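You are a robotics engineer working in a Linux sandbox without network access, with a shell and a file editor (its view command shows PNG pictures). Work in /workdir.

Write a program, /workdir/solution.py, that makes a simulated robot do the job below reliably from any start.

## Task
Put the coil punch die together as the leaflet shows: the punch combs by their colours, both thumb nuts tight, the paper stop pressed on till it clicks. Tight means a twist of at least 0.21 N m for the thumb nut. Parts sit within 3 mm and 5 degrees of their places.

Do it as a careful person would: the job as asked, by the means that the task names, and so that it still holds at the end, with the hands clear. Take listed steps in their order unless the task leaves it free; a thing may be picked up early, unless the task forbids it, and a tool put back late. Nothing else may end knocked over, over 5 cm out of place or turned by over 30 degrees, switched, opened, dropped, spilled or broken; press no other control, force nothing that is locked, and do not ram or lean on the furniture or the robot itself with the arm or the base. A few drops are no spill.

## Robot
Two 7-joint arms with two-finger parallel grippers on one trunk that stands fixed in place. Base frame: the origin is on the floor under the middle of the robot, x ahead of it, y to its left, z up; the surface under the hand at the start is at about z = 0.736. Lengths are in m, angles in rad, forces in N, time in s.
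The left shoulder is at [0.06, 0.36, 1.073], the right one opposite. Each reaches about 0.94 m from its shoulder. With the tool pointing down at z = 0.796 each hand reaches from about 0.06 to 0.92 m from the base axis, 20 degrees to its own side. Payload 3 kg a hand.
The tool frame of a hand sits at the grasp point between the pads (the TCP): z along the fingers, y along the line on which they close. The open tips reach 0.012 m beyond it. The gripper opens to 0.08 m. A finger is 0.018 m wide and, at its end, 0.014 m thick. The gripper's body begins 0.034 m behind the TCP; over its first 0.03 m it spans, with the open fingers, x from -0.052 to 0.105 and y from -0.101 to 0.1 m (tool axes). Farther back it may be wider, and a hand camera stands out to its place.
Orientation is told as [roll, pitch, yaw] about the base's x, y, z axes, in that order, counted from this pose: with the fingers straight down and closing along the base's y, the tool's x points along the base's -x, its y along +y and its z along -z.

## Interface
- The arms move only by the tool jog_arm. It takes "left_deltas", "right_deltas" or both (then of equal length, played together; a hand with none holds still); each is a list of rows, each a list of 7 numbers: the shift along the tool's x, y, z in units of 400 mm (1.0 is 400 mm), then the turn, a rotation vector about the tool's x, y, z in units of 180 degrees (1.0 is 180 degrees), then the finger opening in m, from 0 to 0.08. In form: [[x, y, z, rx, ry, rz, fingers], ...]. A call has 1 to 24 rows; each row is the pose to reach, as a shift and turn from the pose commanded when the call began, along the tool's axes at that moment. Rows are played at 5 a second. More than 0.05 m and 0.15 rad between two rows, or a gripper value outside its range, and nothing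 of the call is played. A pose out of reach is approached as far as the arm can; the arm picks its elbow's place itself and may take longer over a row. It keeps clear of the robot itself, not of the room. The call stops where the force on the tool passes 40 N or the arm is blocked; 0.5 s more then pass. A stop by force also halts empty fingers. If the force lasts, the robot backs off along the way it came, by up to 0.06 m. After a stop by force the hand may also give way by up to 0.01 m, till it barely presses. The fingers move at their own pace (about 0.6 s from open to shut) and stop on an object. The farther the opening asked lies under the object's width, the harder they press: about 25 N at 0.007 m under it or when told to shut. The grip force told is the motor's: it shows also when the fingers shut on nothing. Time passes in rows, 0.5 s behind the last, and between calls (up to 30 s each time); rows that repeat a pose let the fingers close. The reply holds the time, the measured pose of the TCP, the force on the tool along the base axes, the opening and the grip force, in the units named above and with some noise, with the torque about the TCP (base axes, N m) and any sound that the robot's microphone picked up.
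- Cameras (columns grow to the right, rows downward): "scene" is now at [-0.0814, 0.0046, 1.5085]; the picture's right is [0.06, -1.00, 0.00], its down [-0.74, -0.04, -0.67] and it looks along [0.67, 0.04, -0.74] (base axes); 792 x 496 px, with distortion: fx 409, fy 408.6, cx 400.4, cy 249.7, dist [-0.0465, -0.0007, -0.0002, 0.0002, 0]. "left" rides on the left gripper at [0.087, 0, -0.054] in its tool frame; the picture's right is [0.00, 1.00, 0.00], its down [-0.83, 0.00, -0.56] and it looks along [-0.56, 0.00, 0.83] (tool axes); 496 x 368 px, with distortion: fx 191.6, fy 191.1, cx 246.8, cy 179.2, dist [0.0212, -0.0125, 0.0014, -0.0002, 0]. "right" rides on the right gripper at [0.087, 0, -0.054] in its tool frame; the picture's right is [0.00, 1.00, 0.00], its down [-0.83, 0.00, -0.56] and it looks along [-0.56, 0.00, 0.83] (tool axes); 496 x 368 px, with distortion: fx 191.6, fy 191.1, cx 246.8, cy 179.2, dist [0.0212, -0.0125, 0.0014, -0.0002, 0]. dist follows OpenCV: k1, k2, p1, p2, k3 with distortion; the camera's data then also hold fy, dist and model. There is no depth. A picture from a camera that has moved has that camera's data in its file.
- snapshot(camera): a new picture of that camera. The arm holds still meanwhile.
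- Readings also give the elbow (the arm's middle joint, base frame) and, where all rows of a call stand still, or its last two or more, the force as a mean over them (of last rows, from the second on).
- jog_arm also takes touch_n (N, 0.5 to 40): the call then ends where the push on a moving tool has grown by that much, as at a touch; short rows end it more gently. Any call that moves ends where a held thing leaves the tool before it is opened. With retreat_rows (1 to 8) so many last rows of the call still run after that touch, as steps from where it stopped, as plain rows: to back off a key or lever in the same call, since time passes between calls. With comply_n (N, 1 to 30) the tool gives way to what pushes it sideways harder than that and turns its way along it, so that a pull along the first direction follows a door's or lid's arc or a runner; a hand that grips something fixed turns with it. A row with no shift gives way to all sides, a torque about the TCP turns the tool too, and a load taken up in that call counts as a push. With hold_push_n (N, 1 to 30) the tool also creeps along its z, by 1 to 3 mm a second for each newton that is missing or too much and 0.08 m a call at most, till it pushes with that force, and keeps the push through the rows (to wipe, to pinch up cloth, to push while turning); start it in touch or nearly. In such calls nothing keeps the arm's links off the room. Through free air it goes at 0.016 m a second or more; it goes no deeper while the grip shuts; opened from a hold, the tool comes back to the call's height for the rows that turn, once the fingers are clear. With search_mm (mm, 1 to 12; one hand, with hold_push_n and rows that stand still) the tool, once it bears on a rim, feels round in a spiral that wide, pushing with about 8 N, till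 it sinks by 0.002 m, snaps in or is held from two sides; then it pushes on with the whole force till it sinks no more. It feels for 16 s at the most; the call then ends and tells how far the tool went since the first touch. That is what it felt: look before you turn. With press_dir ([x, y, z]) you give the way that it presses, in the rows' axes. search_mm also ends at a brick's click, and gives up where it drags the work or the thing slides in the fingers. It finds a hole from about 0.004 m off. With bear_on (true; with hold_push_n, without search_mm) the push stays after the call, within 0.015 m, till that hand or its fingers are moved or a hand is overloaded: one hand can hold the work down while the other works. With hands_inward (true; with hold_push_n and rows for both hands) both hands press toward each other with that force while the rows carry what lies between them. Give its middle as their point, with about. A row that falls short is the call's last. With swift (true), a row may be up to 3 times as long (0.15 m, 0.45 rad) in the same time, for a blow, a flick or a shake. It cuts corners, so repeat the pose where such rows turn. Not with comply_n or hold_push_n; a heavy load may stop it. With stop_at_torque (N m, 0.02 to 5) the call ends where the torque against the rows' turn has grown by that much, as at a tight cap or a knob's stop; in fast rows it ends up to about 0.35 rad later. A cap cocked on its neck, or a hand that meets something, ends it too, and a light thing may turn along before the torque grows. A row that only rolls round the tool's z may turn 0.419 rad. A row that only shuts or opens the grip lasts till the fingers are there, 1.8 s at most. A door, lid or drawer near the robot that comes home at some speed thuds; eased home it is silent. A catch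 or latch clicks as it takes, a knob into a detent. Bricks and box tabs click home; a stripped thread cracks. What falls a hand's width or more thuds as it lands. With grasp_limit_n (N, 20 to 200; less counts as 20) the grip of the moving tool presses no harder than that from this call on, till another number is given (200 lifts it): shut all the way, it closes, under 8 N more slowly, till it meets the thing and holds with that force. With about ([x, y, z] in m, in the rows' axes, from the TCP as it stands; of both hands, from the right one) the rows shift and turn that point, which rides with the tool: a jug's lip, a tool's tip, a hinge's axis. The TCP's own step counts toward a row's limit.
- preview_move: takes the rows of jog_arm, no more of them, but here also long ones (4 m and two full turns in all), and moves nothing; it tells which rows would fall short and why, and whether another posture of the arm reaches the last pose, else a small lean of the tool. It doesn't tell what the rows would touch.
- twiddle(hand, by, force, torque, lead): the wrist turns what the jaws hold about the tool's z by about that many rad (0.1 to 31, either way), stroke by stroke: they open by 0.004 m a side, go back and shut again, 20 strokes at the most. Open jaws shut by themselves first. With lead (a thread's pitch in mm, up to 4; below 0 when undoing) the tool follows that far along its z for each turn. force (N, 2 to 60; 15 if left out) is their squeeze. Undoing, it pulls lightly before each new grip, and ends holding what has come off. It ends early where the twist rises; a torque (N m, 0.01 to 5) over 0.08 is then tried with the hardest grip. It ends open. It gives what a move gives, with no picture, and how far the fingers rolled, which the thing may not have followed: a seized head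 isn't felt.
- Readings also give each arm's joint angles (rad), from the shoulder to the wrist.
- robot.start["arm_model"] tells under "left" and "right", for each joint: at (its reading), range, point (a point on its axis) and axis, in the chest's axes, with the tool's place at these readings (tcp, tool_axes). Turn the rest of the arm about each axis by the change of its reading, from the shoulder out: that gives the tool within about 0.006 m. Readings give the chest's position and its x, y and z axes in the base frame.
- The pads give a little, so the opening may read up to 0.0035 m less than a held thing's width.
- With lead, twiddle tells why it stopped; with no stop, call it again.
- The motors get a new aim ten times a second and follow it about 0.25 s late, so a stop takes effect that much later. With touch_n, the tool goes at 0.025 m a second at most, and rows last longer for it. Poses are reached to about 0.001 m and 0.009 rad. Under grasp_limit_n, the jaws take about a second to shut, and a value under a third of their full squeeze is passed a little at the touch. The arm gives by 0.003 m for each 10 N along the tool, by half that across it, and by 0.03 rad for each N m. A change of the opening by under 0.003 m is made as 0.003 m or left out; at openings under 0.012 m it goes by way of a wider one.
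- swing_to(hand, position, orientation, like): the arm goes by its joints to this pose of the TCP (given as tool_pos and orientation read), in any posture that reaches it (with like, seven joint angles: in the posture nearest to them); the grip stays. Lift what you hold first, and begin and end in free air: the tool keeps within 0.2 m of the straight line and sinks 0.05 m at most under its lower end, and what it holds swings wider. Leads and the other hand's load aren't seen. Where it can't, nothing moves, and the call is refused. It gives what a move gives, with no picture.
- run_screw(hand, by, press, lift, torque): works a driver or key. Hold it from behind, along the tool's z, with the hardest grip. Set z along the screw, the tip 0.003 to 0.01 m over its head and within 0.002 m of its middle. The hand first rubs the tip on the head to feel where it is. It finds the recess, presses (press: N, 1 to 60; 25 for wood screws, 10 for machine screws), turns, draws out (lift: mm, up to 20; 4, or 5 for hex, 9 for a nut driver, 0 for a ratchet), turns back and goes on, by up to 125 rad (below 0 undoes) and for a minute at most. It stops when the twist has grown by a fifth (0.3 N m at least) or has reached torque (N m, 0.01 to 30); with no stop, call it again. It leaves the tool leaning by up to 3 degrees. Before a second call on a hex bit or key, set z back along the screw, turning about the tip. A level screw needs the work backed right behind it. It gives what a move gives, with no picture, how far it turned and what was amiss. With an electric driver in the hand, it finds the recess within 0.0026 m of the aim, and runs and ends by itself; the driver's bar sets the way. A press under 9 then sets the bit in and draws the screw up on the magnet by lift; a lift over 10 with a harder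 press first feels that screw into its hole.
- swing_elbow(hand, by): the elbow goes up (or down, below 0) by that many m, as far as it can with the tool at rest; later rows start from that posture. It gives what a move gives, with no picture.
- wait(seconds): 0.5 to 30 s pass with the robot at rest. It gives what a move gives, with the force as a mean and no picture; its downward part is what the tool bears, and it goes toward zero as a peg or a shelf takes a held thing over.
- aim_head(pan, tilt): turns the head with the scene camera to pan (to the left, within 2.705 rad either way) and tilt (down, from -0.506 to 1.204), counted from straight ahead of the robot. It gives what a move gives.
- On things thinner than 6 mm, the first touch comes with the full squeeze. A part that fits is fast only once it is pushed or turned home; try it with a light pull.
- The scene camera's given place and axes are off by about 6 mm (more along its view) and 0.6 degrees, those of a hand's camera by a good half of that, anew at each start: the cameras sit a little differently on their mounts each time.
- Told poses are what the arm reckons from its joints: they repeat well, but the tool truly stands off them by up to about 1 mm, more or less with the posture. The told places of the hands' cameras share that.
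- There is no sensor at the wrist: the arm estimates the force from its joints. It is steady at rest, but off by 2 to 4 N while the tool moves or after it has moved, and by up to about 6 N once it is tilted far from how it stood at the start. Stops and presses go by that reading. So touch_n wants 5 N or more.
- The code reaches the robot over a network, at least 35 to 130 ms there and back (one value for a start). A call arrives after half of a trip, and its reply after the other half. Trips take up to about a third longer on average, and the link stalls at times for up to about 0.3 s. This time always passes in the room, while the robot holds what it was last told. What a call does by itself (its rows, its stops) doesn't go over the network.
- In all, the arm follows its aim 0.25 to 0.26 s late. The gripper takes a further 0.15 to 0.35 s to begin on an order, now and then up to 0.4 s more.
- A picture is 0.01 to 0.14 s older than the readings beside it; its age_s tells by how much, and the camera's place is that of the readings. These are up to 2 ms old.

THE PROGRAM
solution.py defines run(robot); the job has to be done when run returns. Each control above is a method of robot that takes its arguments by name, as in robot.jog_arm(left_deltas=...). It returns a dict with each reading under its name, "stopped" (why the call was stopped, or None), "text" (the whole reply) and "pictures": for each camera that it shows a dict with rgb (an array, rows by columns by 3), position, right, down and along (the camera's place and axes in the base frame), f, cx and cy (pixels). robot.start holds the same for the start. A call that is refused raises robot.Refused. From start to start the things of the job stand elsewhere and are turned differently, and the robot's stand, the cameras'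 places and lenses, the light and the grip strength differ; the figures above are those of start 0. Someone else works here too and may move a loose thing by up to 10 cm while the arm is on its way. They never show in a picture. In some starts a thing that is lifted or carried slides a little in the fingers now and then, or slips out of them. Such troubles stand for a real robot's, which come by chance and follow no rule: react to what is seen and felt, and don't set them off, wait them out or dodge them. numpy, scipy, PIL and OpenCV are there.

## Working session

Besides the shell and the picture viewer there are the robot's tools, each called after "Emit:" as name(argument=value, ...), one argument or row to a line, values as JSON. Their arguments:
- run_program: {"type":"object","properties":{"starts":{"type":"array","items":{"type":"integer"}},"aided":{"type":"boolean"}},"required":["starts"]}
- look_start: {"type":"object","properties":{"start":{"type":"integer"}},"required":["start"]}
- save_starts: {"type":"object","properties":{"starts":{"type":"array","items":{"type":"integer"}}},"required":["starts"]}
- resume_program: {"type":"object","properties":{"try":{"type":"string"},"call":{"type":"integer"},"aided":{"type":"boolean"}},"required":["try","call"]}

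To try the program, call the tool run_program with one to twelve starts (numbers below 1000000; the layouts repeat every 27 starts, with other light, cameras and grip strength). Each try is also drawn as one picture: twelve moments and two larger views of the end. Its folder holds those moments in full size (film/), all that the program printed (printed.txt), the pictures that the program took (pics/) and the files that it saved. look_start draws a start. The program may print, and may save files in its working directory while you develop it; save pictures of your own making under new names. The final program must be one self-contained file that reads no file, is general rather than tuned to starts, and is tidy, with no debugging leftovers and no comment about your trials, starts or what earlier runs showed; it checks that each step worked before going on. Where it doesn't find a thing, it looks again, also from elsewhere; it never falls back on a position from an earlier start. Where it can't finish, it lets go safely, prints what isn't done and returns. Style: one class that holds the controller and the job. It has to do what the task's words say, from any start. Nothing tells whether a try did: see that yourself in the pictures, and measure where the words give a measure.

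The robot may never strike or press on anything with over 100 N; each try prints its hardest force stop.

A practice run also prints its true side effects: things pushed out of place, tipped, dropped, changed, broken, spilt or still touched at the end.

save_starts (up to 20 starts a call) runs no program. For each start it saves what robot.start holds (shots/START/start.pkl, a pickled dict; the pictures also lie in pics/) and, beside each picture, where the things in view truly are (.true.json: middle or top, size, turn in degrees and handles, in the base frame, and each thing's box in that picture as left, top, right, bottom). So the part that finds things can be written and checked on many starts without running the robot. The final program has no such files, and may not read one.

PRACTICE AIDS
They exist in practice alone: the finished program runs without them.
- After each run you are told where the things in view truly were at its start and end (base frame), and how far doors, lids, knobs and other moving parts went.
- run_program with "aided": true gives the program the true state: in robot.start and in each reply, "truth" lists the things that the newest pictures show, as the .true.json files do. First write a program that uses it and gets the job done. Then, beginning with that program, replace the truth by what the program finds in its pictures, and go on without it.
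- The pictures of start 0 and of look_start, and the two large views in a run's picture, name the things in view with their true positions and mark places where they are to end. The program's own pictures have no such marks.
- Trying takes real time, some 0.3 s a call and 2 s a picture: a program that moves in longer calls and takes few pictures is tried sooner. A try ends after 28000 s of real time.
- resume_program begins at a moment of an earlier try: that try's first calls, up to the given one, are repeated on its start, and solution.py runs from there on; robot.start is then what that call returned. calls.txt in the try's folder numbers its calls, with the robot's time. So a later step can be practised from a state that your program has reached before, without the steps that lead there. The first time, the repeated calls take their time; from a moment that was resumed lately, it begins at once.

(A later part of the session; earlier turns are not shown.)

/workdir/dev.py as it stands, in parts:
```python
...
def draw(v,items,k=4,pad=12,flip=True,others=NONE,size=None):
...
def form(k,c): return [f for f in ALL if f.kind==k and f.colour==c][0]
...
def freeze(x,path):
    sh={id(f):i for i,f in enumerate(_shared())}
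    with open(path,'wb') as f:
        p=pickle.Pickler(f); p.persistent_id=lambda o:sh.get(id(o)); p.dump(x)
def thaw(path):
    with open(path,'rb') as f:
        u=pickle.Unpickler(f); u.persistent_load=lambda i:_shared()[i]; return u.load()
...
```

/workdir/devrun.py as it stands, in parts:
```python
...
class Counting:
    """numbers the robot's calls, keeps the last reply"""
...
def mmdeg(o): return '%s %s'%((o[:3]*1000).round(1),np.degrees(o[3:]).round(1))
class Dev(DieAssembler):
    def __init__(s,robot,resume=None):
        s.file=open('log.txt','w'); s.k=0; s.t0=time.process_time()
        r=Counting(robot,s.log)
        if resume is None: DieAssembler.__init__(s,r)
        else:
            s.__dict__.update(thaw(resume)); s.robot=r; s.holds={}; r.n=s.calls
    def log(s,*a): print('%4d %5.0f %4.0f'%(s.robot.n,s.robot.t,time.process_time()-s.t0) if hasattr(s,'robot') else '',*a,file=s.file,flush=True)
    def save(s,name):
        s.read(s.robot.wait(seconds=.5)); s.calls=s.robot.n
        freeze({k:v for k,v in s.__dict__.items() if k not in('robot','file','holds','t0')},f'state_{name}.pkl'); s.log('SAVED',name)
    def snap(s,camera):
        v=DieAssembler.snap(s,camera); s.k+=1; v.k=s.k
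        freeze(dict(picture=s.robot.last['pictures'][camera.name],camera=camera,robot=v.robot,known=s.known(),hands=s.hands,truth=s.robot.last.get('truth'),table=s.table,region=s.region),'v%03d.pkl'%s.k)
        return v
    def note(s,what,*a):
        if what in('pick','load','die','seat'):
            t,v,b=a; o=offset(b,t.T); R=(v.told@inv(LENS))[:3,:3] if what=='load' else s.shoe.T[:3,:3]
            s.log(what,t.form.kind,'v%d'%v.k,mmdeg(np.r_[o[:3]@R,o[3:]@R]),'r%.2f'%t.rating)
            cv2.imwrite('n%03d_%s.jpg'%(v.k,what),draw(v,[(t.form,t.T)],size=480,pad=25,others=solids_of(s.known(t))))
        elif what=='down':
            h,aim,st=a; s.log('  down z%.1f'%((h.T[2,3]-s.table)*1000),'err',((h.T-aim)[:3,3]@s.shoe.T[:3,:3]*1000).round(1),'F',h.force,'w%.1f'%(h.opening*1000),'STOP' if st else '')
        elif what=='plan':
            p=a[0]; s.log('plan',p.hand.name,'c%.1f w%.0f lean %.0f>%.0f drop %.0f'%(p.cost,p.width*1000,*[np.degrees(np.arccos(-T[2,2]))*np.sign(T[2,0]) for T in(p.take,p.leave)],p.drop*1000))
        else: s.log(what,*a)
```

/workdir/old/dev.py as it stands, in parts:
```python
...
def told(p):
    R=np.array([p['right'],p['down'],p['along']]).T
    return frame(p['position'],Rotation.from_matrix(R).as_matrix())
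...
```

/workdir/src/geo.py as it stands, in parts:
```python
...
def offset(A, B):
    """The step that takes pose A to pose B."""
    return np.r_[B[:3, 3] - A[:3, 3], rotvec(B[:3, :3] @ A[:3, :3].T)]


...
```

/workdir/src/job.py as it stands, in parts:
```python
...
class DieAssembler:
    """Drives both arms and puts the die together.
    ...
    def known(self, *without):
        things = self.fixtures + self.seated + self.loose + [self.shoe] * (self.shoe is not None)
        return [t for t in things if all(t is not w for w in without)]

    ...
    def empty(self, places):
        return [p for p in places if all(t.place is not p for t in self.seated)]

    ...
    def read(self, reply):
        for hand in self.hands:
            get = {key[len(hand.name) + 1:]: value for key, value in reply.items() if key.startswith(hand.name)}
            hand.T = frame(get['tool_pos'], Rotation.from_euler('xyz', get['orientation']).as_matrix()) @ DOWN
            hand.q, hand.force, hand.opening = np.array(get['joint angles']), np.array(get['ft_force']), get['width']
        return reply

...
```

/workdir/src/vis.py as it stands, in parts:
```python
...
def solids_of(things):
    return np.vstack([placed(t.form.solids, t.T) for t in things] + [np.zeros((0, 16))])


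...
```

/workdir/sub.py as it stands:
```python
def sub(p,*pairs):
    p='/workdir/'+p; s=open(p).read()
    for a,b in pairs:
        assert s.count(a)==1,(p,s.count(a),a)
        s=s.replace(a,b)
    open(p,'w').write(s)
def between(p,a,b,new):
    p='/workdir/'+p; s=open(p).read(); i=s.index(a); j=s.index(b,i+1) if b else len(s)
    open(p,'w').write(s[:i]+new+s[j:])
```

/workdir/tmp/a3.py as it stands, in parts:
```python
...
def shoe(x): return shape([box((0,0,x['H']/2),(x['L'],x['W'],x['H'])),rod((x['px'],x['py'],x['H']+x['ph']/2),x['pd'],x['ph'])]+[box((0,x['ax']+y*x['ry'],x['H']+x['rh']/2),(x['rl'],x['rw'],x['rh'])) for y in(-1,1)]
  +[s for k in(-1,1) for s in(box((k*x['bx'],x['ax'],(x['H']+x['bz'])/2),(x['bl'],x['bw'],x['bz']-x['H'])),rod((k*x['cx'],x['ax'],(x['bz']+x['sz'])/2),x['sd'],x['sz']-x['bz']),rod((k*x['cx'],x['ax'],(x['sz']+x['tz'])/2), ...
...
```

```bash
            guess = Record(form=thing.form, T=raised(home, height))
            adjust([guess], [belief(guess.T, [1, 1, 3], 0.04)], views, others, ((3, 2), (1.5, 1.5)))
            guess.rating = edge_agreement(guess.form, guess.T, views, solids_of(others))[0]
            guesses.append(guess)
        self.note('seat', best_rated(guesses), views[0], home)
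        return best_rated(guesses)

    # ---- planning

    def options(self, ground, form, holds, T, drop=0.0, care=1.0, hands=None):
        """The ways to hold a thing at the pose T; those like one that went wrong before cost more."""
        options = hold_options(hands or self.hands, ground, form, holds, T, 4 * MM, drop, care)
        for option, bad in itertools.product(options.values(), self.mishaps):
            apart = (option.poses - bad)[:, :3] * [1, 1, 1, 30]
            option.costs += 1.5 * np.exp(-3 * (apart ** 2).sum((1, 2)))
        return options

    def reach_for(self, ground, form, holds, T):
        """The best way to put a hand on a thing at the pose T, or None."""
        options = self.options(ground, form, holds, T)
        return best_transfer(self.hands, holds, options, options)

    def stopovers(self, form, ground):
        """Groups of places where a part can be left for a while, the handiest group first."""
        if form.kind == 'comb':
            board, pins = self.fixtures[-2], -form.hull[:, 2].min() - 10 * MM
            slots = [frame([*slot[9:11], 48 * MM]) @ turn(Z, np.pi / 2) for slot in SLOTS]
            yield [Record(place=None, base=board, T=T, entry=pins, drop=3 * MM, penalty=0) for T in slots
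                   if room(ground.heights, (board.T @ T)[None], surface_points(form.solids[:1], 4 * MM))[0] > -2 * MM]
        shoulders = np.array([hand.arm.points[1] for hand in self.hands])
        skin = surface_points(form.solids, 5 * MM)
        for spot in itertools.islice(free_spots(ground, self.bare, self.region, shoulders), 4):
            poses = [(frame(spot) @ T, penalty) for T, penalty in resting_poses(form)]
            yield [Record(place=None, base=None, T=T, entry=0, drop=MM, penalty=penalty) for T, penalty in poses
                   if room(ground.maps[4], T[None], skin)[0] > -MM and within(self.region, apply(T, skin)).min() > 0]

    def plan_move(self, thing, source, places):
        """The first leg of the cheapest way to get a part to one of the places, by stopovers if need be; or None."""
        form, holds, ground = thing.form, self.holds_for(thing.form), self.ground(thing)
        seats = [Record(place=p, base=self.shoe, T=p.T, entry=p.entry, drop=p.drop, penalty=0) for p in places]
        stations, best = [], None
        for level, group in enumerate(itertools.chain([seats], self.stopovers(form, ground))):
            for station in group:
                station.options = self.options(ground, form, holds, pose_of(station), station.drop)
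                station.rest = 0 if station.place else np.inf if places else station.penalty
            stations += group
            for _, a, b in itertools.product(range(3), stations, stations):
                if b.rest + RELAY_COST < a.rest and (leg := best_transfer(self.hands, holds, a.options, b.options)):
                    a.rest = min(a.rest, a.penalty + RELAY_COST + leg.cost + b.rest)
            for station in stations:
                leg = best_transfer(self.hands, holds, source, station.options)
                if leg and leg.cost + station.rest < (best.total if best else np.inf):
                    best = Record(**vars(leg), station=station, total=leg.cost + station.rest)
            if best and best.total < 3.2 + 3 * level:
                break
        return best

    def choose(self, things, places, care):
        """A part that can be moved on, the easiest first but those on the die before all, with the plan; or None."""
        ranked = []
        for thing in things:
            holds = self.holds_for(thing.form)
            source = self.options(self.ground(thing), thing.form, holds, thing.T, care=care)
            on_die = (np.abs(apply(inv(self.shoe.T), thing.T[:3, 3])[:2]) < SHOE.solids[0, 12:14]).all()
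            ranked.append((min((holds.costs + o.costs).min() for o in source.values()) - 10 * on_die, thing, source))
        for cost, thing, source in sorted(ranked, key=lambda entry: entry[0]):
            if np.isfinite(cost) and (plan := self.plan_move(thing, source, [p for p in places if p.form is thing.form])):
                return thing, plan
        return None

    def placement(self, hand, station, ground):
        """The best way to leave the held part at the station, as it sits in the jaws; or None."""
        holds = hold_set([(inv(hand.grip), hand.width, 0, 0)])
        options = self.options(ground, hand.load.form, holds, pose_of(station), station.drop + 2 * MM, 0.3, [hand])
        return best_transfer([hand], holds, options, options)

    # ---- handling

    def check_load(self, hand):
        if hand.load and hand.opening < 2 * MM:
            thing, hand.load = hand.load, None
            self.lose(thing, (hand.T[:3, 3] + hand.last_held) / 2)
            raise RuntimeError('the part has slipped out of the jaws')
        hand.last_held = hand.T[:3, 3]

    def open_round(self, hand, T, width, ground):
        """Opens the jaws wider than the width, by as much as there is room for at the pose T."""
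        self.set_jaws(hand, width + next((s for s in (24 * MM, 16 * MM, 10 * MM, 7 * MM)
                                          if room(ground.maps[1], T[None], finger_points(width + s))[0] > 0), 4 * MM))

    def come_down(self, hand, T):
        """From above the pose T, lowers the empty hand to it."""
        self.jog(hand, frame([*T[:2, 3], hand.aim[2, 3]], T[:3, :3]))
        left = self.descend(hand, T, 4 * MM)
        if left > 2.5 * MM:
            left = self.descend(hand, T, 2 * MM, 5)
        if left > 2.5 * MM:
            raise RuntimeError('the fingers met something')

    def grasp(self, thing, plan):
        """Closes a hand on a loose part, after a last look at it from above."""
        hand = plan.hand
        self.hover(hand, plan.take, plan.take_posture, 0.04)
        view, before, others = self.snap(hand.camera), thing.T, self.known(thing)
        adjust([thing], [belief(thing.T, 1, 0.05)], [view], others, ((4, 3), (2, 1.5)))
        needed = 0.25 if thing.inspected else 0.4
        thing.rating, thing.inspected = edge_agreement(thing.form, thing.T, [view], solids_of(others))[0], False
        self.note('pick', thing, view, before)
        shown, thing.rating = thing.rating, 0
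        if shown < needed or norm(offset(before, thing.T) * [1, 1, 1, 0.015, 0.015, 0.015]) > 4 * MM:
            raise RuntimeError('the part is not where it was')
        take = frame(thing.T[:3, 3] - before[:3, 3]) @ plan.take
        self.open_round(hand, take, plan.width, self.ground(thing))
        self.come_down(hand, take)
        wide = hand.asked
        self.set_jaws(hand, 0)
        if not -4.5 * MM < hand.opening - plan.width < 3 * MM:
            self.set_jaws(hand, wide)
            raise RuntimeError('the jaws did not close on the part')

    def pick(self, thing, plan):
        hand = plan.hand
        self.grasp(thing, plan)
        hand.load, hand.grip, hand.width = thing, inv(plan.hold), plan.width
        hand.grip[[0, 2], 3] = (inv(hand.T) @ thing.T)[[0, 2], 3]
        self.forget(thing)
        self.rise(hand, 0.03)
        self.measure_load(hand, self.snap(hand.camera), 1.0)

    def line_up(self, hand, station):
        """Brings the held part just over the station; returns the tool's pose with the part home, and the drop."""
        ground = self.ground()
        for _ in range(3):
            grip, way = hand.grip, self.placement(hand, station, ground)
            if way is None or abs(hand.opening - hand.width) > 5 * MM:
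                raise RuntimeError('the part cannot be put there as it is held')
            home = raised(way.leave, -way.drop) @ grip
            self.hover(hand, way.leave, way.leave_posture, station.entry - way.drop + 0.02)
            self.jog(hand, raised(way.leave, station.entry - way.drop + 0.01), 5 * MM, touch_n=8)
            view = self.snap(hand.camera)
            self.check_load(hand)
            self.measure_load(hand, view, 0.6)
            if norm(offset(grip, hand.grip) * [1, 1, 1, 0.04, 0.04, 0.04]) < 3 * MM:
                break
        if station.base:
            home = self.measure_base(station.base, view, hand.load) @ inv(station.base.T) @ home
        goal = home @ inv(hand.grip)
        self.jog(hand, raised(goal, station.entry + 3 * MM), 2 * MM)
        return goal, way.drop

    def ease_in(self, hand, goal, entry, drop, enough):
        """Lowers the held part over what guides it, feeling for the way where it catches; tells whether it came
        to within enough of the goal."""
        self.descend(hand, raised(goal, max(entry - 4 * MM, drop)), MM)
        if hand.T[2, 3] - goal[2, 3] < entry - 2.5 * MM:
            self.descend(hand, raised(goal, drop), 2 * MM)
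        for _ in range(3):
            before = hand.T[2, 3]
            if before - goal[2, 3] < enough:
                break
            self.push(hand, 7, search_mm=2.5)
            self.note('down', hand, goal, 0)
            self.check_load(hand)
            if before - hand.T[2, 3] < 1.5 * MM:
                break
        return hand.T[2, 3] - goal[2, 3] < enough

    def deliver(self, hand, station):
        """Leaves the held part at the station."""
        thing = hand.load
        for _ in range(2):
            goal, drop = self.line_up(hand, station)
            enough = {'nut': 11 * MM, 'stop': 11 * MM}.get(thing.form.kind, drop + 2 * MM)
            if (self.ease_in(hand, goal, station.entry, drop, enough) if station.base
                    else self.descend(hand, raised(goal, drop - MM), MM) < 4 * MM):
                break
        else:
            raise RuntimeError('the part does not go home')
        self.release(hand)
        if station.place:
            self.chores.append(partial(self.confirm, thing, station.place))
        else:
            thing.T, thing.rating = goal @ hand.grip, 1

    def release(self, hand):
        self.check_load(hand)
        thing, hand.load = hand.load, None
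        thing.T, thing.rating = hand.T @ hand.grip, 0
        self.loose.append(thing)
        self.open_round(hand, hand.T, max(hand.width, hand.opening), self.ground(thing))
        self.rise(hand, 0.03)

    def set_down(self, hand):
        """Gets a part out of the hand and onto a free spot of the table, however it is held."""
        ground = self.ground()
        for group in self.stopovers(hand.load.form, ground):
            ways = [way for way in (self.placement(hand, s, ground) for s in group if not s.base) if way]
            if ways:
                way = min(ways, key=lambda w: w.cost)
                break
        else:
            spot = next(free_spots(ground, self.bare, self.region, hand.arm.points[1:2]))
            poses = np.array([frame(spot + 0.1 * Z) @ tool_pose(yaw, 0) for yaw in np.arange(12) * np.pi / 6])
            q, costs = postures(hand.arm, ground, poses, hand.q)
            gaps = room(ground.maps[4], poses, self.riding_points(hand))
            k = np.argmin(costs - 100 * gaps)
            way = Record(leave=raised(poses[k], -gaps[k]), leave_posture=q[k])
        self.hover(hand, way.leave, way.leave_posture, 0.03)
        self.descend(hand, raised(way.leave, -0.02), 2 * MM)
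        self.release(hand)

    def transfer(self, thing, plan):
        """Carries a part from where it lies to the plan's station. A pose counts as a mishap till it has worked."""
        self.note('plan', thing, plan)
        self.mishaps.append(plan.take)
        self.pick(thing, plan)
        self.mishaps[-1] = plan.leave
        try:
            self.deliver(plan.hand, plan.station)
        except RuntimeError:
            if plan.station.place:
                self.chores.append(self.relocate_die)
            raise
        self.mishaps.pop()

    def tighten(self, nut, home):
        """Runs a nut down its thread and ends with strokes at the hardest grip; tells whether it came tight."""
        plan = self.reach_for(self.ground(nut), NUT, TURNING_HOLD, home)
        if plan is None:
            raise RuntimeError('the nut is out of reach')
        hand = plan.hand
        self.hover(hand, plan.take, plan.take_posture, 0.03)
        self.set_jaws(hand, 0.044)
        self.come_down(hand, raised(plan.take, nut.T[2, 3] - home[2, 3] - 7 * MM))
        for _ in range(5):
            reply = self.read(self.robot.twiddle(hand=hand.name, by=15, force=15, torque=0.3, lead=1.25))
            hand.aim, hand.asked = hand.T, hand.opening
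            if reply['stopped'] or hand.T[2, 3] - home[2, 3] < 3 * MM:
                break
        if reply['stopped']:
            back = np.clip(hand.q[6] + 1.5 - hand.arm.high[6], 0, 1.5)
            self.jog(hand, hand.aim @ turn(Z, -back))
            self.set_jaws(hand, 0)
            self.jog(hand, hand.aim @ turn(Z, 1.4), 0.01)
            self.set_jaws(hand, 0.044)
        self.rise(hand, 0.03)
        return hand if reply['stopped'] else None

    def press_home(self, stop, home):
        """Presses the paper stop down with the shut fingers; tells whether it clicked."""
        plan = self.reach_for(self.ground(stop), STOP, PRESSING_HOLDS, home)
        if plan is None:
            raise RuntimeError('the paper stop is out of reach')
        hand = plan.hand
        self.hover(hand, plan.take, plan.take_posture, 0.03)
        self.set_jaws(hand, 0)
        self.jog(hand, frame([*plan.take[:2, 3], hand.aim[2, 3]], plan.take[:3, :3]))
        self.descend(hand, raised(plan.take, -2 * MM), 2 * MM)
        for force in (12, 20, 30):
            reply = self.push(hand, force, 10)
            self.note('down', hand, plan.take, 0)
            self.note(reply['text'][-300:])
        self.rise(hand, 0.04)
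        self.set_jaws(hand, 0.08)
        return hand

    def confirm(self, thing, place):
        """Makes fast a part that was let go at its place, if it needs that, and counts it as seated if it is."""
        home = self.shoe.T @ place.T
        if thing.form is NUT:
            self.tighten(thing, home)
        if thing.form is STOP:
            self.press_home(thing, home)
        views = [self.snap(hand.camera) for hand in self.hands if not hand.parked]
        for more in (0, 2):
            views += self.look_at(apply(home, thing.form.hull[:, 2].max() * Z), more, CLOSE, had=views) if more else []
            seen = self.settled(thing, home, views)
            miss = offset(home, seen.T)
            if seen.rating > 0.3 and norm(miss[:3]) < (2.5 if more else 1.5) * MM and norm(miss[3:]) < 0.07:
                self.forget(thing)
                self.seated.append(Record(form=thing.form, T=home, place=place))
                return
        thing.T = seen.T

    # ---- the job

    def advance(self, places):
        """Makes one move toward filling the places."""
        things = [t for t in self.loose if any(p.form is t.form for p in places)]
        doubtful = [t for t in things if not t.inspected and t.rating < (0.99 if t.form is STOP else 0.58)]
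        if doubtful:
            if not self.inspect(doubtful[0]):
                self.lose(doubtful[0], doubtful[0].T[:3, 3])
        elif not things:
            self.chores.append(partial(self.hunt, places[0].form, self.shoe.T[:3, 3]))
            raise RuntimeError('the part is not to be seen')
        elif choice := self.choose(things, places, 1.0) or self.choose(things, places, 0.2):
            self.transfer(*choice)
        else:
            raise RuntimeError('no hand can take hold of the part')

    def fill(self, places):
        """Does one step of the leaflet, going on after setbacks; tells whether it is done."""
        setbacks = 0
        for _ in range(30 * len(places)):
            if not self.empty(places) or setbacks > 5 + len(places):
                break
            try:
                for hand in self.hands:
                    if hand.load:
                        self.set_down(hand)
                if self.chores:
                    self.chores[0]()
                    del self.chores[0]
                else:
                    self.advance(self.empty(places))
            except (RuntimeError, self.robot.Refused) as setback:
                self.note('SETBACK', setback)
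                setbacks += 1
        return not self.empty(places)

    def withdraw(self):
        """Sets down what is held and takes both hands away from the work."""
        for hand in sorted(self.hands, key=lambda h: h.parked):
            try:
                if hand.load:
                    self.set_down(hand)
                self.park(hand, self.ground() if self.fixtures else self.uncharted())
            except (RuntimeError, self.robot.Refused) as setback:
                print(f'The {hand.name} hand stays where it is: {setback}')

    def assemble(self):
        try:
            self.survey()
            for places in STEPS:
                self.note('step', places)
                if not self.fill(places):
                    break
        except (RuntimeError, self.robot.Refused) as setback:
            print('Cannot go on:', setback)
        self.withdraw()
        missing = [place.name for places in STEPS for place in self.empty(places)]
        print('Not done: ' + ', '.join(missing) if missing else 'The die is put together.')


def run(robot):
    DieAssembler(robot).assemble()
E
python - <<'E'
from sub import *
sub('src/geo.py',("import itertools\n","import itertools\nfrom functools import partial\n"))
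sub('src/find.py',("thing = Record(form=form, T=T)\n    reaches","thing = Record(form=form, T=T, inspected=False)\n    reaches"))
sub('src/plan.py',("def tool_pose(",'''def pose_of(station):
    return station.base.T @ station.T if station.base else station.T


def tool_pose('''))
E
grep -n "twiddle\|roll" runs/017_start7/log.txt | cut -c1-300 | head; grep -n "twiddle" -B8 -A8 runs/017_start7/solution.py | head -50; python -V; grep -h -o "[^.]*measured one[^.]*" runs/01[4-8]*/log.txt | sort | uniq -c
```

```text
4: 484   804    0   <twiddle>  fingers rolled: 14.992 / strokes: 6
5: 484   804    0 z114.8 [-0.2  0.  -3.2] [  -0.3    0.5 -140. ] [ 0.8 -1.   0.8] 0.0456 [-0.09, 0.09, -0.32] ['stopped', 'text', 'time_s', 'right_tool_pos', 'right_orientation', 'right_ft_force', 'right_mean force', 'right_torque', 'right_width', 'right_gripper_force', 'right_joint angles', 'right_
7: 486   866    0   <twiddle>  fingers rolled: 14.992 / strokes: 6
10: 488   941    0   <twiddle>  fingers rolled: 12.985 / strokes: 8 / stopped: the twist at the wrist rose to the torque asked for
29:fingers rolled: 12.985
5-        h=d.hands[1]; place=STEPS[7][0]; nut=h.load
6-        def tr(): 
7-            r=d.robot.snapshot(camera='right'); d.log([(t['centre'],t['yaw'],t['tilt']) for t in r['truth'] if t['name']=='thumb nut'])
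8-        tr()
9-        d.release(h,raised(d.shoe.T@place.T,.007)); tr()
10-        yaw=np.arctan2(-h.T[1,0],-h.T[0,0]); T=frame((d.shoe.T@place.T)[:3,3]+Z*.012)@tool_pose(yaw,0)
11-        d.set_jaws(h,.042); d.jog(h,raised(T,.03)); d.descend(h,T,2*MM)
12-        for k in range(4):
13:            r=d.read(d.robot.twiddle(hand='right',by=15,force=15,torque=.3,lead=1.25)); d.log('z%.1f'%((h.T[2,3]-d.table)*1000),mmdeg(offset(T,h.T)),h.force,h.opening,r['right_torque'],[k for k in r if not k.startswith('left')] if not k else ''); tr()
14-            if r['stopped']: break
15-        d.log(r['text'][-700:])
16-    except Exception: d.log(traceback.format_exc()[-700:])
Python 3.13.15
      1 0] / stopped in row 3 (left hand): it sank and bears again, or is held from two sides; the commanded pose is now the measured one
```

```bash
cd /workdir && mkdir -p states && python - <<'E'
from sub import *
between('devrun.py','class Dev(',None,'''def statekey(r): return '/workdir/states/%.0f_%s.pkl'%(r['time_s'],'_'.join('%.0f'%(a*100) for a in (*r['left_tool_pos'],*r['right_tool_pos'])))
class Dev(DieAssembler):
    def __init__(s,robot):
        s.file=open('log.txt','w'); s.k=0; s.t0=time.process_time()
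        r=Counting(robot,s.log); s.resumed=robot.start['time_s']>0
        if not s.resumed: DieAssembler.__init__(s,r)
        else:
            v=lambda f:np.array([float(a) for a in os.path.basename(f)[:-4].split('_')])
            f=min(glob.glob('/workdir/states/*.pkl'),key=lambda f:(np.abs(v(f)-v(statekey(robot.start))).sum(),-os.path.getmtime(f)))
            s.__dict__.update(thaw(f)); s.robot=r; s.holds={}; r.n=s.calls; s.resumed=True
            s.chores=[partial(getattr(s,n),*a) for n,a in s.chores]
    def log(s,*a): print('%4d %5.0f %4.0f'%(s.robot.n,s.robot.t,time.process_time()-s.t0) if hasattr(s,'robot') else '',*a,file=s.file,flush=True)
    def save(s):
        r=s.read(s.robot.wait(seconds=.5)); s.calls=s.robot.n
        d={k:v for k,v in s.__dict__.items() if k not in('robot','file','holds','t0')}
        d['chores']=[(getattr(c,'func',c).__name__,getattr(c,'args',())) for c in s.chores]
        freeze(d,statekey(r)); freeze(d,'state_%d.pkl'%s.calls)
    def survey(s):
        if not s.resumed: DieAssembler.survey(s)
    def advance(s,p): s.save(); DieAssembler.advance(s,p)
    def hunt(s,form,point): s.save(); s.log('HUNT',form.kind,point); DieAssembler.hunt(s,form,point)
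    def confirm(s,t,p):
        if t.form in(NUT,STOP) if False else t.form.kind in('nut','stop'): s.save(); s.log('confirm')
        DieAssembler.confirm(s,t,p)
        if s.empty([p]): s.log('NOT SEATED',p.name)
    def assemble(s):
        try: DieAssembler.assemble(s); s.log('END',[p.name for st in STEPS for p in s.empty(st)])
        except Exception: s.log('CRASH',traceback.format_exc()[-900:])
    def snap(s,camera):
        v=DieAssembler.snap(s,camera); s.k+=1; v.k=s.k
        freeze(dict(picture=s.robot.last['pictures'][camera.name],camera=camera,robot=v.robot,known=s.known(),hands=s.hands,truth=s.robot.last.get('truth'),table=s.table,region=s.region),'v%03d.pkl'%s.k)
        return v
    def note(s,what,*a):
        if what in('pick','load','die','seat'):
            t,v,b=a[:3]; o=offset(b,t.T); R=(v.told@inv(LENS))[:3,:3] if what=='load' else s.shoe.T[:3,:3]
            s.log(' ',what,'v%d'%v.k,mmdeg(np.r_[o[:3]@R,o[3:]@R]),'r%.2f'%t.rating,*['%.2f'%x for x in a[3:]])
            cv2.imwrite('n%03d_%s.jpg'%(v.k,what),draw(v,[(t.form,t.T)],size=480,pad=25,others=solids_of([o for o in s.known(t) if o.form is not t.form])))
        elif what=='down':
            h,aim,st=a; s.log('   down',((h.T-aim)[:3,3]@s.shoe.T[:3,:3]*1000).round(1),'F%.0f'%h.force[2],'w%.1f'%(h.opening*1000),'STOP' if st else '')
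        elif what=='plan':
            t,p=a; st=p.station
            s.log('PLAN',t.form.kind,t.form.colour,p.hand.name,'>','seat' if st.place else 'slot' if st.base else 'spot %s z%.0f'%(st.T[:2,3].round(2),st.T[2,2]),'c%.1f/%.1f w%.0f lean %.0f>%.0f drop %.0f'%(p.cost,p.total,p.width*1000,*[np.degrees(np.arccos(-T[2,2]))*np.sign(T[2,0]) for T in(p.take,p.leave)],p.drop*1000))
        elif what=='found':
            f,found,views=a; s.log(' found',f.kind,f.colour,'v%d-%d'%(views[0].k,views[-1].k) if views else 'NO VIEWS',*['%s %.2f'%((t.T[:3,3]-s.table*Z).round(3),t.rating) for t in found[:3] if t.rating>.2])
        elif what=='step': pass
        else: s.log(what,*a)
''')
sub('devrun.py',("t.form in(NUT,STOP) if False else ",""))
E
cat > solution.py <<'E'
exec(open('/workdir/devrun.py').read())
def run(robot):
    Dev(robot).assemble()
E
cp solution.py devsol.py
cat > lg <<'E'
#!/bin/bash
# usage: lg [run] ; prints the log compactly
d=${1:-$(ls -d /workdir/runs/* | tail -1)}; [ -d "$d" ] || d=$(ls -d /workdir/runs/$1 /workdir/runs/$1* 2>/dev/null| head -1)
sed -E 's/  */ /g; s/\[ /[/g; s/ \]/]/g; s/the (left|right) tool went since the first touch://; s/stopped in row [0-9]+ \((left|right) hand\)://; s/; the commanded pose is now the measured one/ (M)/' $d/log.txt
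E
cat > sm <<'E'
#!/bin/bash
# usage: sm NNN ; summary of all tries of a run
for d in /workdir/runs/$1*; do echo "== $(basename $d) plans $(grep -c PLAN $d/log.txt)"; /workdir/lg $d | grep -E -A0 'SETBACK|HUNT|NOT SEATED|END|REFUSED|SLIDE|DRAG' | grep -v '^--' | cut -c1-170 | head -${2:-12}; grep -A14 CRASH $d/log.txt | tail -7; done
E
chmod +x sm lg; python -c "exec(open('devrun.py').read())"
```

```text
(no output)
```

Emit:
run_program(
  starts=[23,7],
  aided=true,
)

```text
start 23: the program ran to its end; ended at 580 s after 372 calls; force stops 0; side effects: none; picture: runs/019_start23/film.png
truly, at the start (base frame, m): die shoe middle [0.599, 0.034, 0.793], turned -88.0 degrees; chip pan middle [0.482, 0.008, 0.746], turned 96.0 degrees; die plate middle [0.537, 0.336, 0.764], turned -95.0 degrees; guide plate middle [0.448, 0.302, 0.743], turned -80.0 degrees; top bar middle [0.727, 0.148, 0.743], turned -105.0 degrees; punch comb middle [0.717, -0.154, 0.757], turned -71.0 degrees; punch comb middle [0.653, -0.214, 0.773], turned -162.0 degrees; punch comb middle [0.696, -0.326, 0.759], turned 101.0 degrees; punch comb middle [0.644, -0.263, 0.773], turned 14.0 degrees; punch comb middle [0.71, -0.198, 0.757], turned -50.0 degrees; spacer ring middle [0.523, -0.147, 0.75], turned -92.0 degrees; pillar sleeve middle [0.524, -0.293, 0.757], turned 32.0 degrees; spacer ring middle [0.479, -0.132, 0.756], turned -100.0 degrees; pillar sleeve middle [0.406, -0.077, 0.747], turned 9.0 degrees; thumb nut middle [0.578, -0.262, 0.756], turned -3.0 degrees; thumb nut middle [0.502, -0.224, 0.756], turned -10.0 degrees
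truly, at the end (base frame, m): die shoe middle [0.599, 0.034, 0.793], turned -88.0 degrees; chip pan middle [0.445, 0.029, 0.746], turned 135.0 degrees; die plate middle [0.537, 0.336, 0.764], turned -95.0 degrees; guide plate middle [0.448, 0.302, 0.743], turned -80.0 degrees; top bar middle [0.727, 0.148, 0.743], turned -105.0 degrees; punch comb middle [0.717, -0.154, 0.757], turned -71.0 degrees; punch comb middle [0.653, -0.214, 0.773], turned -162.0 degrees; punch comb middle [0.696, -0.326, 0.759], turned 101.0 degrees; punch comb middle [0.644, -0.263, 0.773], turned 14.0 degrees; punch comb middle [0.71, -0.198, 0.757], turned -50.0 degrees; spacer ring middle [0.523, -0.147, 0.75], turned -92.0 degrees; pillar sleeve middle [0.524, -0.293, 0.757], turned 32.0 degrees; spacer ring middle [0.479, -0.132, 0.756], turned -100.0 degrees; pillar sleeve middle [0.406, -0.077, 0.747], turned 9.0 degrees; thumb nut middle [0.578, -0.262, 0.756], turned -3.0 degrees; thumb nut middle [0.502, -0.224, 0.756], turned -10.0 degrees
Not done: chip pan, die plate, spacer ring, spacer ring, guide plate, blue comb, yellow comb, red comb, yellow comb, blue comb, sleeve, sleeve, top bar, thumb nut, thumb nut, paper stop

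start 7: the program ran to its end; ended at 1489 s after 736 calls; force stops 0; side effects: none; picture: runs/019_start7/film.png
truly, at the start (base frame, m): die shoe middle [0.607, 0.066, 0.805], turned -172.0 degrees; chip pan middle [0.793, 0.091, 0.757], turned 79.0 degrees; die plate middle [0.625, 0.308, 0.775], turned -93.0 degrees; guide plate middle [0.703, 0.335, 0.776], turned -94.0 degrees; top bar middle [0.785, 0.299, 0.776], turned -93.0 degrees; punch comb middle [0.8, -0.193, 0.769], turned 76.0 degrees; punch comb middle [0.838, -0.3, 0.77], turned 163.0 degrees; punch comb middle [0.693, -0.415, 0.771], turned -124.0 degrees; punch comb middle [0.845, -0.344, 0.77], turned -170.0 degrees; punch comb middle [0.804, -0.252, 0.769], turned 129.0 degrees; spacer ring middle [0.629, -0.171, 0.761], turned -87.0 degrees; pillar sleeve middle [0.486, -0.071, 0.759], turned -42.0 degrees; spacer ring middle [0.699, -0.203, 0.761], turned -80.0 degrees; pillar sleeve middle [0.793, -0.125, 0.759], turned -113.0 degrees; thumb nut middle [0.612, -0.259, 0.767], turned -70.0 degrees; thumb nut middle [0.589, -0.314, 0.767], turned 7.0 degrees
truly, at the end (base frame, m): die shoe middle [0.607, 0.066, 0.805], turned -172.0 degrees; die plate middle [0.609, 0.054, 0.789], turned 8.0 degrees; guide plate middle [0.609, 0.054, 0.806], turned 9.0 degrees; top bar middle [0.609, 0.054, 0.839], turned 8.0 degrees; thumb nut middle [0.525, 0.042, 0.854], turned -75.0 degrees; thumb nut middle [0.693, 0.067, 0.854], turned 23.0 degrees; paper stop middle [0.674, 0.107, 0.784], turned -134.0 degrees
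The die is put together.
```

```bash
cd /workdir && ./lg 019_start23 | cut -c1-170 | head -60; echo; ./sm 019_start7; ./lg 019_start7 | tail -52 | cut -c1-260
```

```text
 7 10 0 found shoe green v1-1 [0.618 0.021 0.002] 0.60
 38 57 6 found shoe green v1-8 [0.607 0.03 0.002] 0.23
 69 107 11 found shoe green v1-15 [0.599 0.033 -0.019] 0.52
 97 151 15 found leaflet white v1-21 [0.826 0.033 0.] 0.74
 150 228 23 found leaflet white v1-33 [0.826 0.032 0.] 0.77
 150 228 29 found plate slate v1-33 [0.537 0.336 0.028] 0.76
 150 228 30 found plate gold v1-33 [0.448 0.303 0.007] 0.76
 150 228 32 found plate steel v1-33 [0.727 0.147 0.006] 0.75
 150 228 34 found pan orange v1-33 [0.481 0.008 0.01] 0.81
 150 228 45 found comb blue v1-33 [0.709 -0.198 0.031] 0.55 [0.716 -0.154 0.031] 0.51
 150 228 49 found comb yellow v1-33 [0.653 -0.214 0.048] 0.64 [0.643 -0.263 0.049] 0.62
 150 228 57 found comb red v1-33 [0.695 -0.326 0.035] 0.53
 150 228 60 found sleeve black v1-33 [0.524 -0.293 0.021] 0.80 [0.406 -0.076 0.014] 0.74
 150 228 63 found ring gold v1-33 [0.522 -0.147 0.013] 0.75 [0.479 -0.132 0.02] 0.58
 150 228 65 found stop white v1-33 [0.435 -0.274 0.022] 0.63
 150 228 68 found nut steel v1-33 [0.577 -0.262 0.02] 0.79 [0.501 -0.224 0.02] 0.78
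 151 260 70 PLAN pan orange right > seat c1.9/1.9 w26 lean 25>25 drop 0
 154 264 70 pick v34 [-0. -0.5 -0.3] [1. 0.3 0.1] r0.84
 157 269 70 down [0.3 0.4 0.] F0 w50.0 
 161 274 70 load v35 [0.5 0.3 0.4] [0.1 0.6 -0.1] r0.66 0.66 0.64
 161 274 70 SETBACK no free way for the arm
 163 279 70 down [-0.5 -0.1 20.9] F1 w25.3 STOP
 180 302 71 found shoe green v36-39 [0.598 0.034 -0.] 0.59
 192 315 71 found pan orange v40-42 [0.445 0.03 0.01] 0.66
 193 316 71 PLAN pan orange left > seat c2.2/2.2 w26 lean 20>20 drop 0
 199 328 72 pick v43 [0.2 0.7 -0.8] [-0.1 0.9 -0.3] r0.79
 202 333 72 down [-0.6 0.3 -0.3] F4 w50.0 
 206 337 72 load v44 [0.2 0. 0.] [0. 0.1 -0.] r0.59 0.59 0.57
 206 337 72 SETBACK no free way for the arm
 208 344 72 down [-0.2 1. 20.2] F5 w25.0 STOP
 226 368 73 found shoe green v45-48 [0.599 0.034 0.] 0.48
 236 381 74 found pan orange v49-51 [0.444 0.032 0.009] 0.55
 236 381 74 found pan orange v49-51 [0.444 0.032 0.009] 0.55
 237 382 76 PLAN pan orange right > seat c3.4/3.4 w26 lean 25>25 drop 0
 243 395 76 pick v52 [0.6 -0.1 -0.4] [0.2 0.9 -0.2] r0.84
 246 400 76 down [-0.3 0.3 -0.3] F-0 w50.0 
 250 404 76 load v53 [0.5 0.4 0.2] [0.1 0.1 0.] r0.67 0.67 0.67
 250 404 76 SETBACK the part cannot be put there as it is held
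 253 411 76 down [0.3 -0.3 20.9] F1 w25.3 STOP
 272 436 77 found shoe green v54-57 [0.598 0.034 -0.] 0.51
 285 455 78 found pan orange v58-60 [0.445 0.029 0.009] 0.59
 285 455 78 found pan orange v58-60 [0.445 0.029 0.009] 0.59
 286 457 79 PLAN pan orange left > seat c3.0/3.0 w26 lean 16>15 drop 0
 290 462 79 pick v61 [0.1 0.3 -0.4] [-0.9 0.5 0.] r0.82
 293 467 79 down [0.2 0.1 0.3] F3 w50.0 
 297 472 79 load v62 [-0.1 0.1 0.] [0.1 -0.6 -0.2] r0.58 0.58 0.59
 297 472 79 SETBACK the part cannot be put there as it is held
 299 478 79 down [0.3 0.7 20.6] F3 w25.3 STOP
 316 501 80 found shoe green v63-66 [0.599 0.034 0.] 0.52
 326 513 80 found pan orange v67-69 [0.445 0.029 0.009] 0.55
 326 513 80 found pan orange v67-69 [0.445 0.03 0.009] 0.56
 327 514 83 PLAN pan orange left > seat c4.3/4.3 w26 lean 25>25 drop 0
 331 520 83 pick v70 [-0.8 0.1 -0.] [-0.1 -0.8 -0.2] r0.82
 334 526 83 down [-0. -0.3 0.2] F4 w50.0 
 338 530 83 load v71 [-0.1 0.2 -0.1] [0.1 -0.2 -0.] r0.51 0.51 0.52
 338 530 83 SETBACK no free way for the arm
 340 536 83 down [0.4 0.3 20.3] F6 w25.5 STOP
 358 560 84 found shoe green v72-75 [0.599 0.034 -0.] 0.49
 368 572 86 found pan orange v76-78 [0.445 0.03 0.008] 0.63
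 368 572 86 found pan orange v76-78 [0.445 0.03 0.008] 0.63

== 019_start7 plans 18
 401 629 64 SETBACK the part is not where it was
 416 648 65 HUNT sleeve [0.486 -0.071 0.759]
 657 1357 90 SETBACK the part does not go home
 736 1489 94 END []
 606 1174 85 <twiddle> fingers rolled: 14.992 / strokes: 6
 607 1235 85 <twiddle> fingers rolled: 14.992 / strokes: 6
 608 1286 85 <twiddle> fingers rolled: 7.575 / strokes: 6 / stopped: the twist at the wrist rose to the torque asked for
 615 1297 85 seat v99 [-0.4 -0.1 0.8] [-0.2 -0. -0.] r0.68
 629 1318 86 found stop white v100-102 [0.637 -0.361 0.021] 0.60
 629 1318 86 found stop white v100-102 [0.637 -0.361 0.021] 0.60
 630 1319 89 PLAN stop white right > spot [0.6 -0.07] z1 c1.5/3.5 w20 lean -31>60 drop 0
 634 1328 89 pick v103 [0.4 0.6 0.5] [1. 0.2 -0.2] r0.63
 637 1333 89 down [0. 0.4 -0.6] F2 w44.0 
 641 1337 89 load v104 [4.3 0.1 2.2] [-0. 10.4 -0.] r0.81 0.57 0.81
 648 1347 90 load v105 [-0.5 0.1 -0.4] [-0. -0.9 -0.] r0.80 0.80 0.85
 650 1350 90 down [-0.2 0.5 5.1] F1 w19.7 STOP
 655 1354 90 load v106 [-0.2 0. 0.1] [0. -0.4 -0.] r0.81 0.81 0.84
 657 1357 90 down [-0.2 0.3 5.1] F-1 w19.7 STOP
 657 1357 90 SETBACK the part does not go home
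 660 1363 90 down [0.2 0.6 23.9] F0 w19.7 STOP
 674 1380 91 found stop white v107-109 [0.605 -0.077 0.02] 0.72
 675 1381 92 PLAN stop white left > seat c0.8/0.8 w20 lean 21>20 drop 0
 684 1397 93 pick v110 [-0.6 -0.5 0.3] [-0.7 0.5 0.3] r0.65
 687 1402 93 down [-0. -0.4 0.5] F0 w44.0 
 691 1408 93 load v111 [-0. 0.2 -0.1] [0.1 -1.2 0.] r0.69 0.69 0.69
 698 1419 93 load v112 [-0. -0. 0.1] [-0. 1.1 -0.] r0.58 0.58 0.44
 698 1419 93 die v112 [-0.1 -0.1 -0.1] [-0. 0. -0.] r0.67 72.25
 700 1423 93 down [0.3 0.2 0.1] F1 w20.8 
 701 1424 93 down [-0.2 0.3 2.5] F5 w20.8 
 704 1429 93 confirm
 714 1452 93 down [-0.5 -0. 4.6] F2 w0.0 STOP
 715 1455 93 down [-0.4 -0.6 1.4] F12 w0.0 
 715 1455 93 054, 0.908, -0.213, 1.196, -0.958]
right_elbow: [0.313, -0.1619, 1.131]
right joints allow a turn about the tool's z of: [3.142, -2.793]
chest position: [-0.0005, -0.0001, 1.0731]
chest axes: [[1.0, 0.0, 0.0003], [0.0, 1.0, 0.0001], [-0.0003, -0.0001, 1.0]]
head pan, tilt: [0.098, 0.848]
heard: snap
 716 1457 93 down [-0.3 -0.6 1.4] F20 w0.0 
 716 1457 93 1.133, 0.056, 0.915, -0.213, 1.189, -0.958]
right_elbow: [0.3132, -0.1629, 1.1319]
right joints allow a turn about the tool's z of: [3.142, -2.793]
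chest position: [-0.0007, -0.0002, 1.0731]
chest axes: [[1.0, 0.0, 0.0005], [0.0, 1.0, 0.0002], [-0.0005, -0.0002, 1.0]]
head pan, tilt: [0.098, 0.848]
 717 1460 93 down [-0.4 -0.6 1.3] F30 w0.0 
 717 1460 93 6, 1.134, 0.056, 0.913, -0.213, 1.189, -0.96]
right_elbow: [0.3141, -0.1631, 1.1319]
right joints allow a turn about the tool's z of: [3.142, -2.793]
chest position: [-0.0009, -0.0004, 1.073]
chest axes: [[1.0, 0.0, 0.0009], [0.0, 1.0, 0.0003], [-0.0009, -0.0003, 1.0]]
head pan, tilt: [0.098, 0.848]
 721 1464 93 seat v113 [0.1 -0.2 6.4] [0.2 0.1 -0.] r0.09
 734 1485 94 seat v113 [0.2 -0.5 0.9] [0.3 -0.2 -0.2] r0.71
 736 1489 94 END []
```

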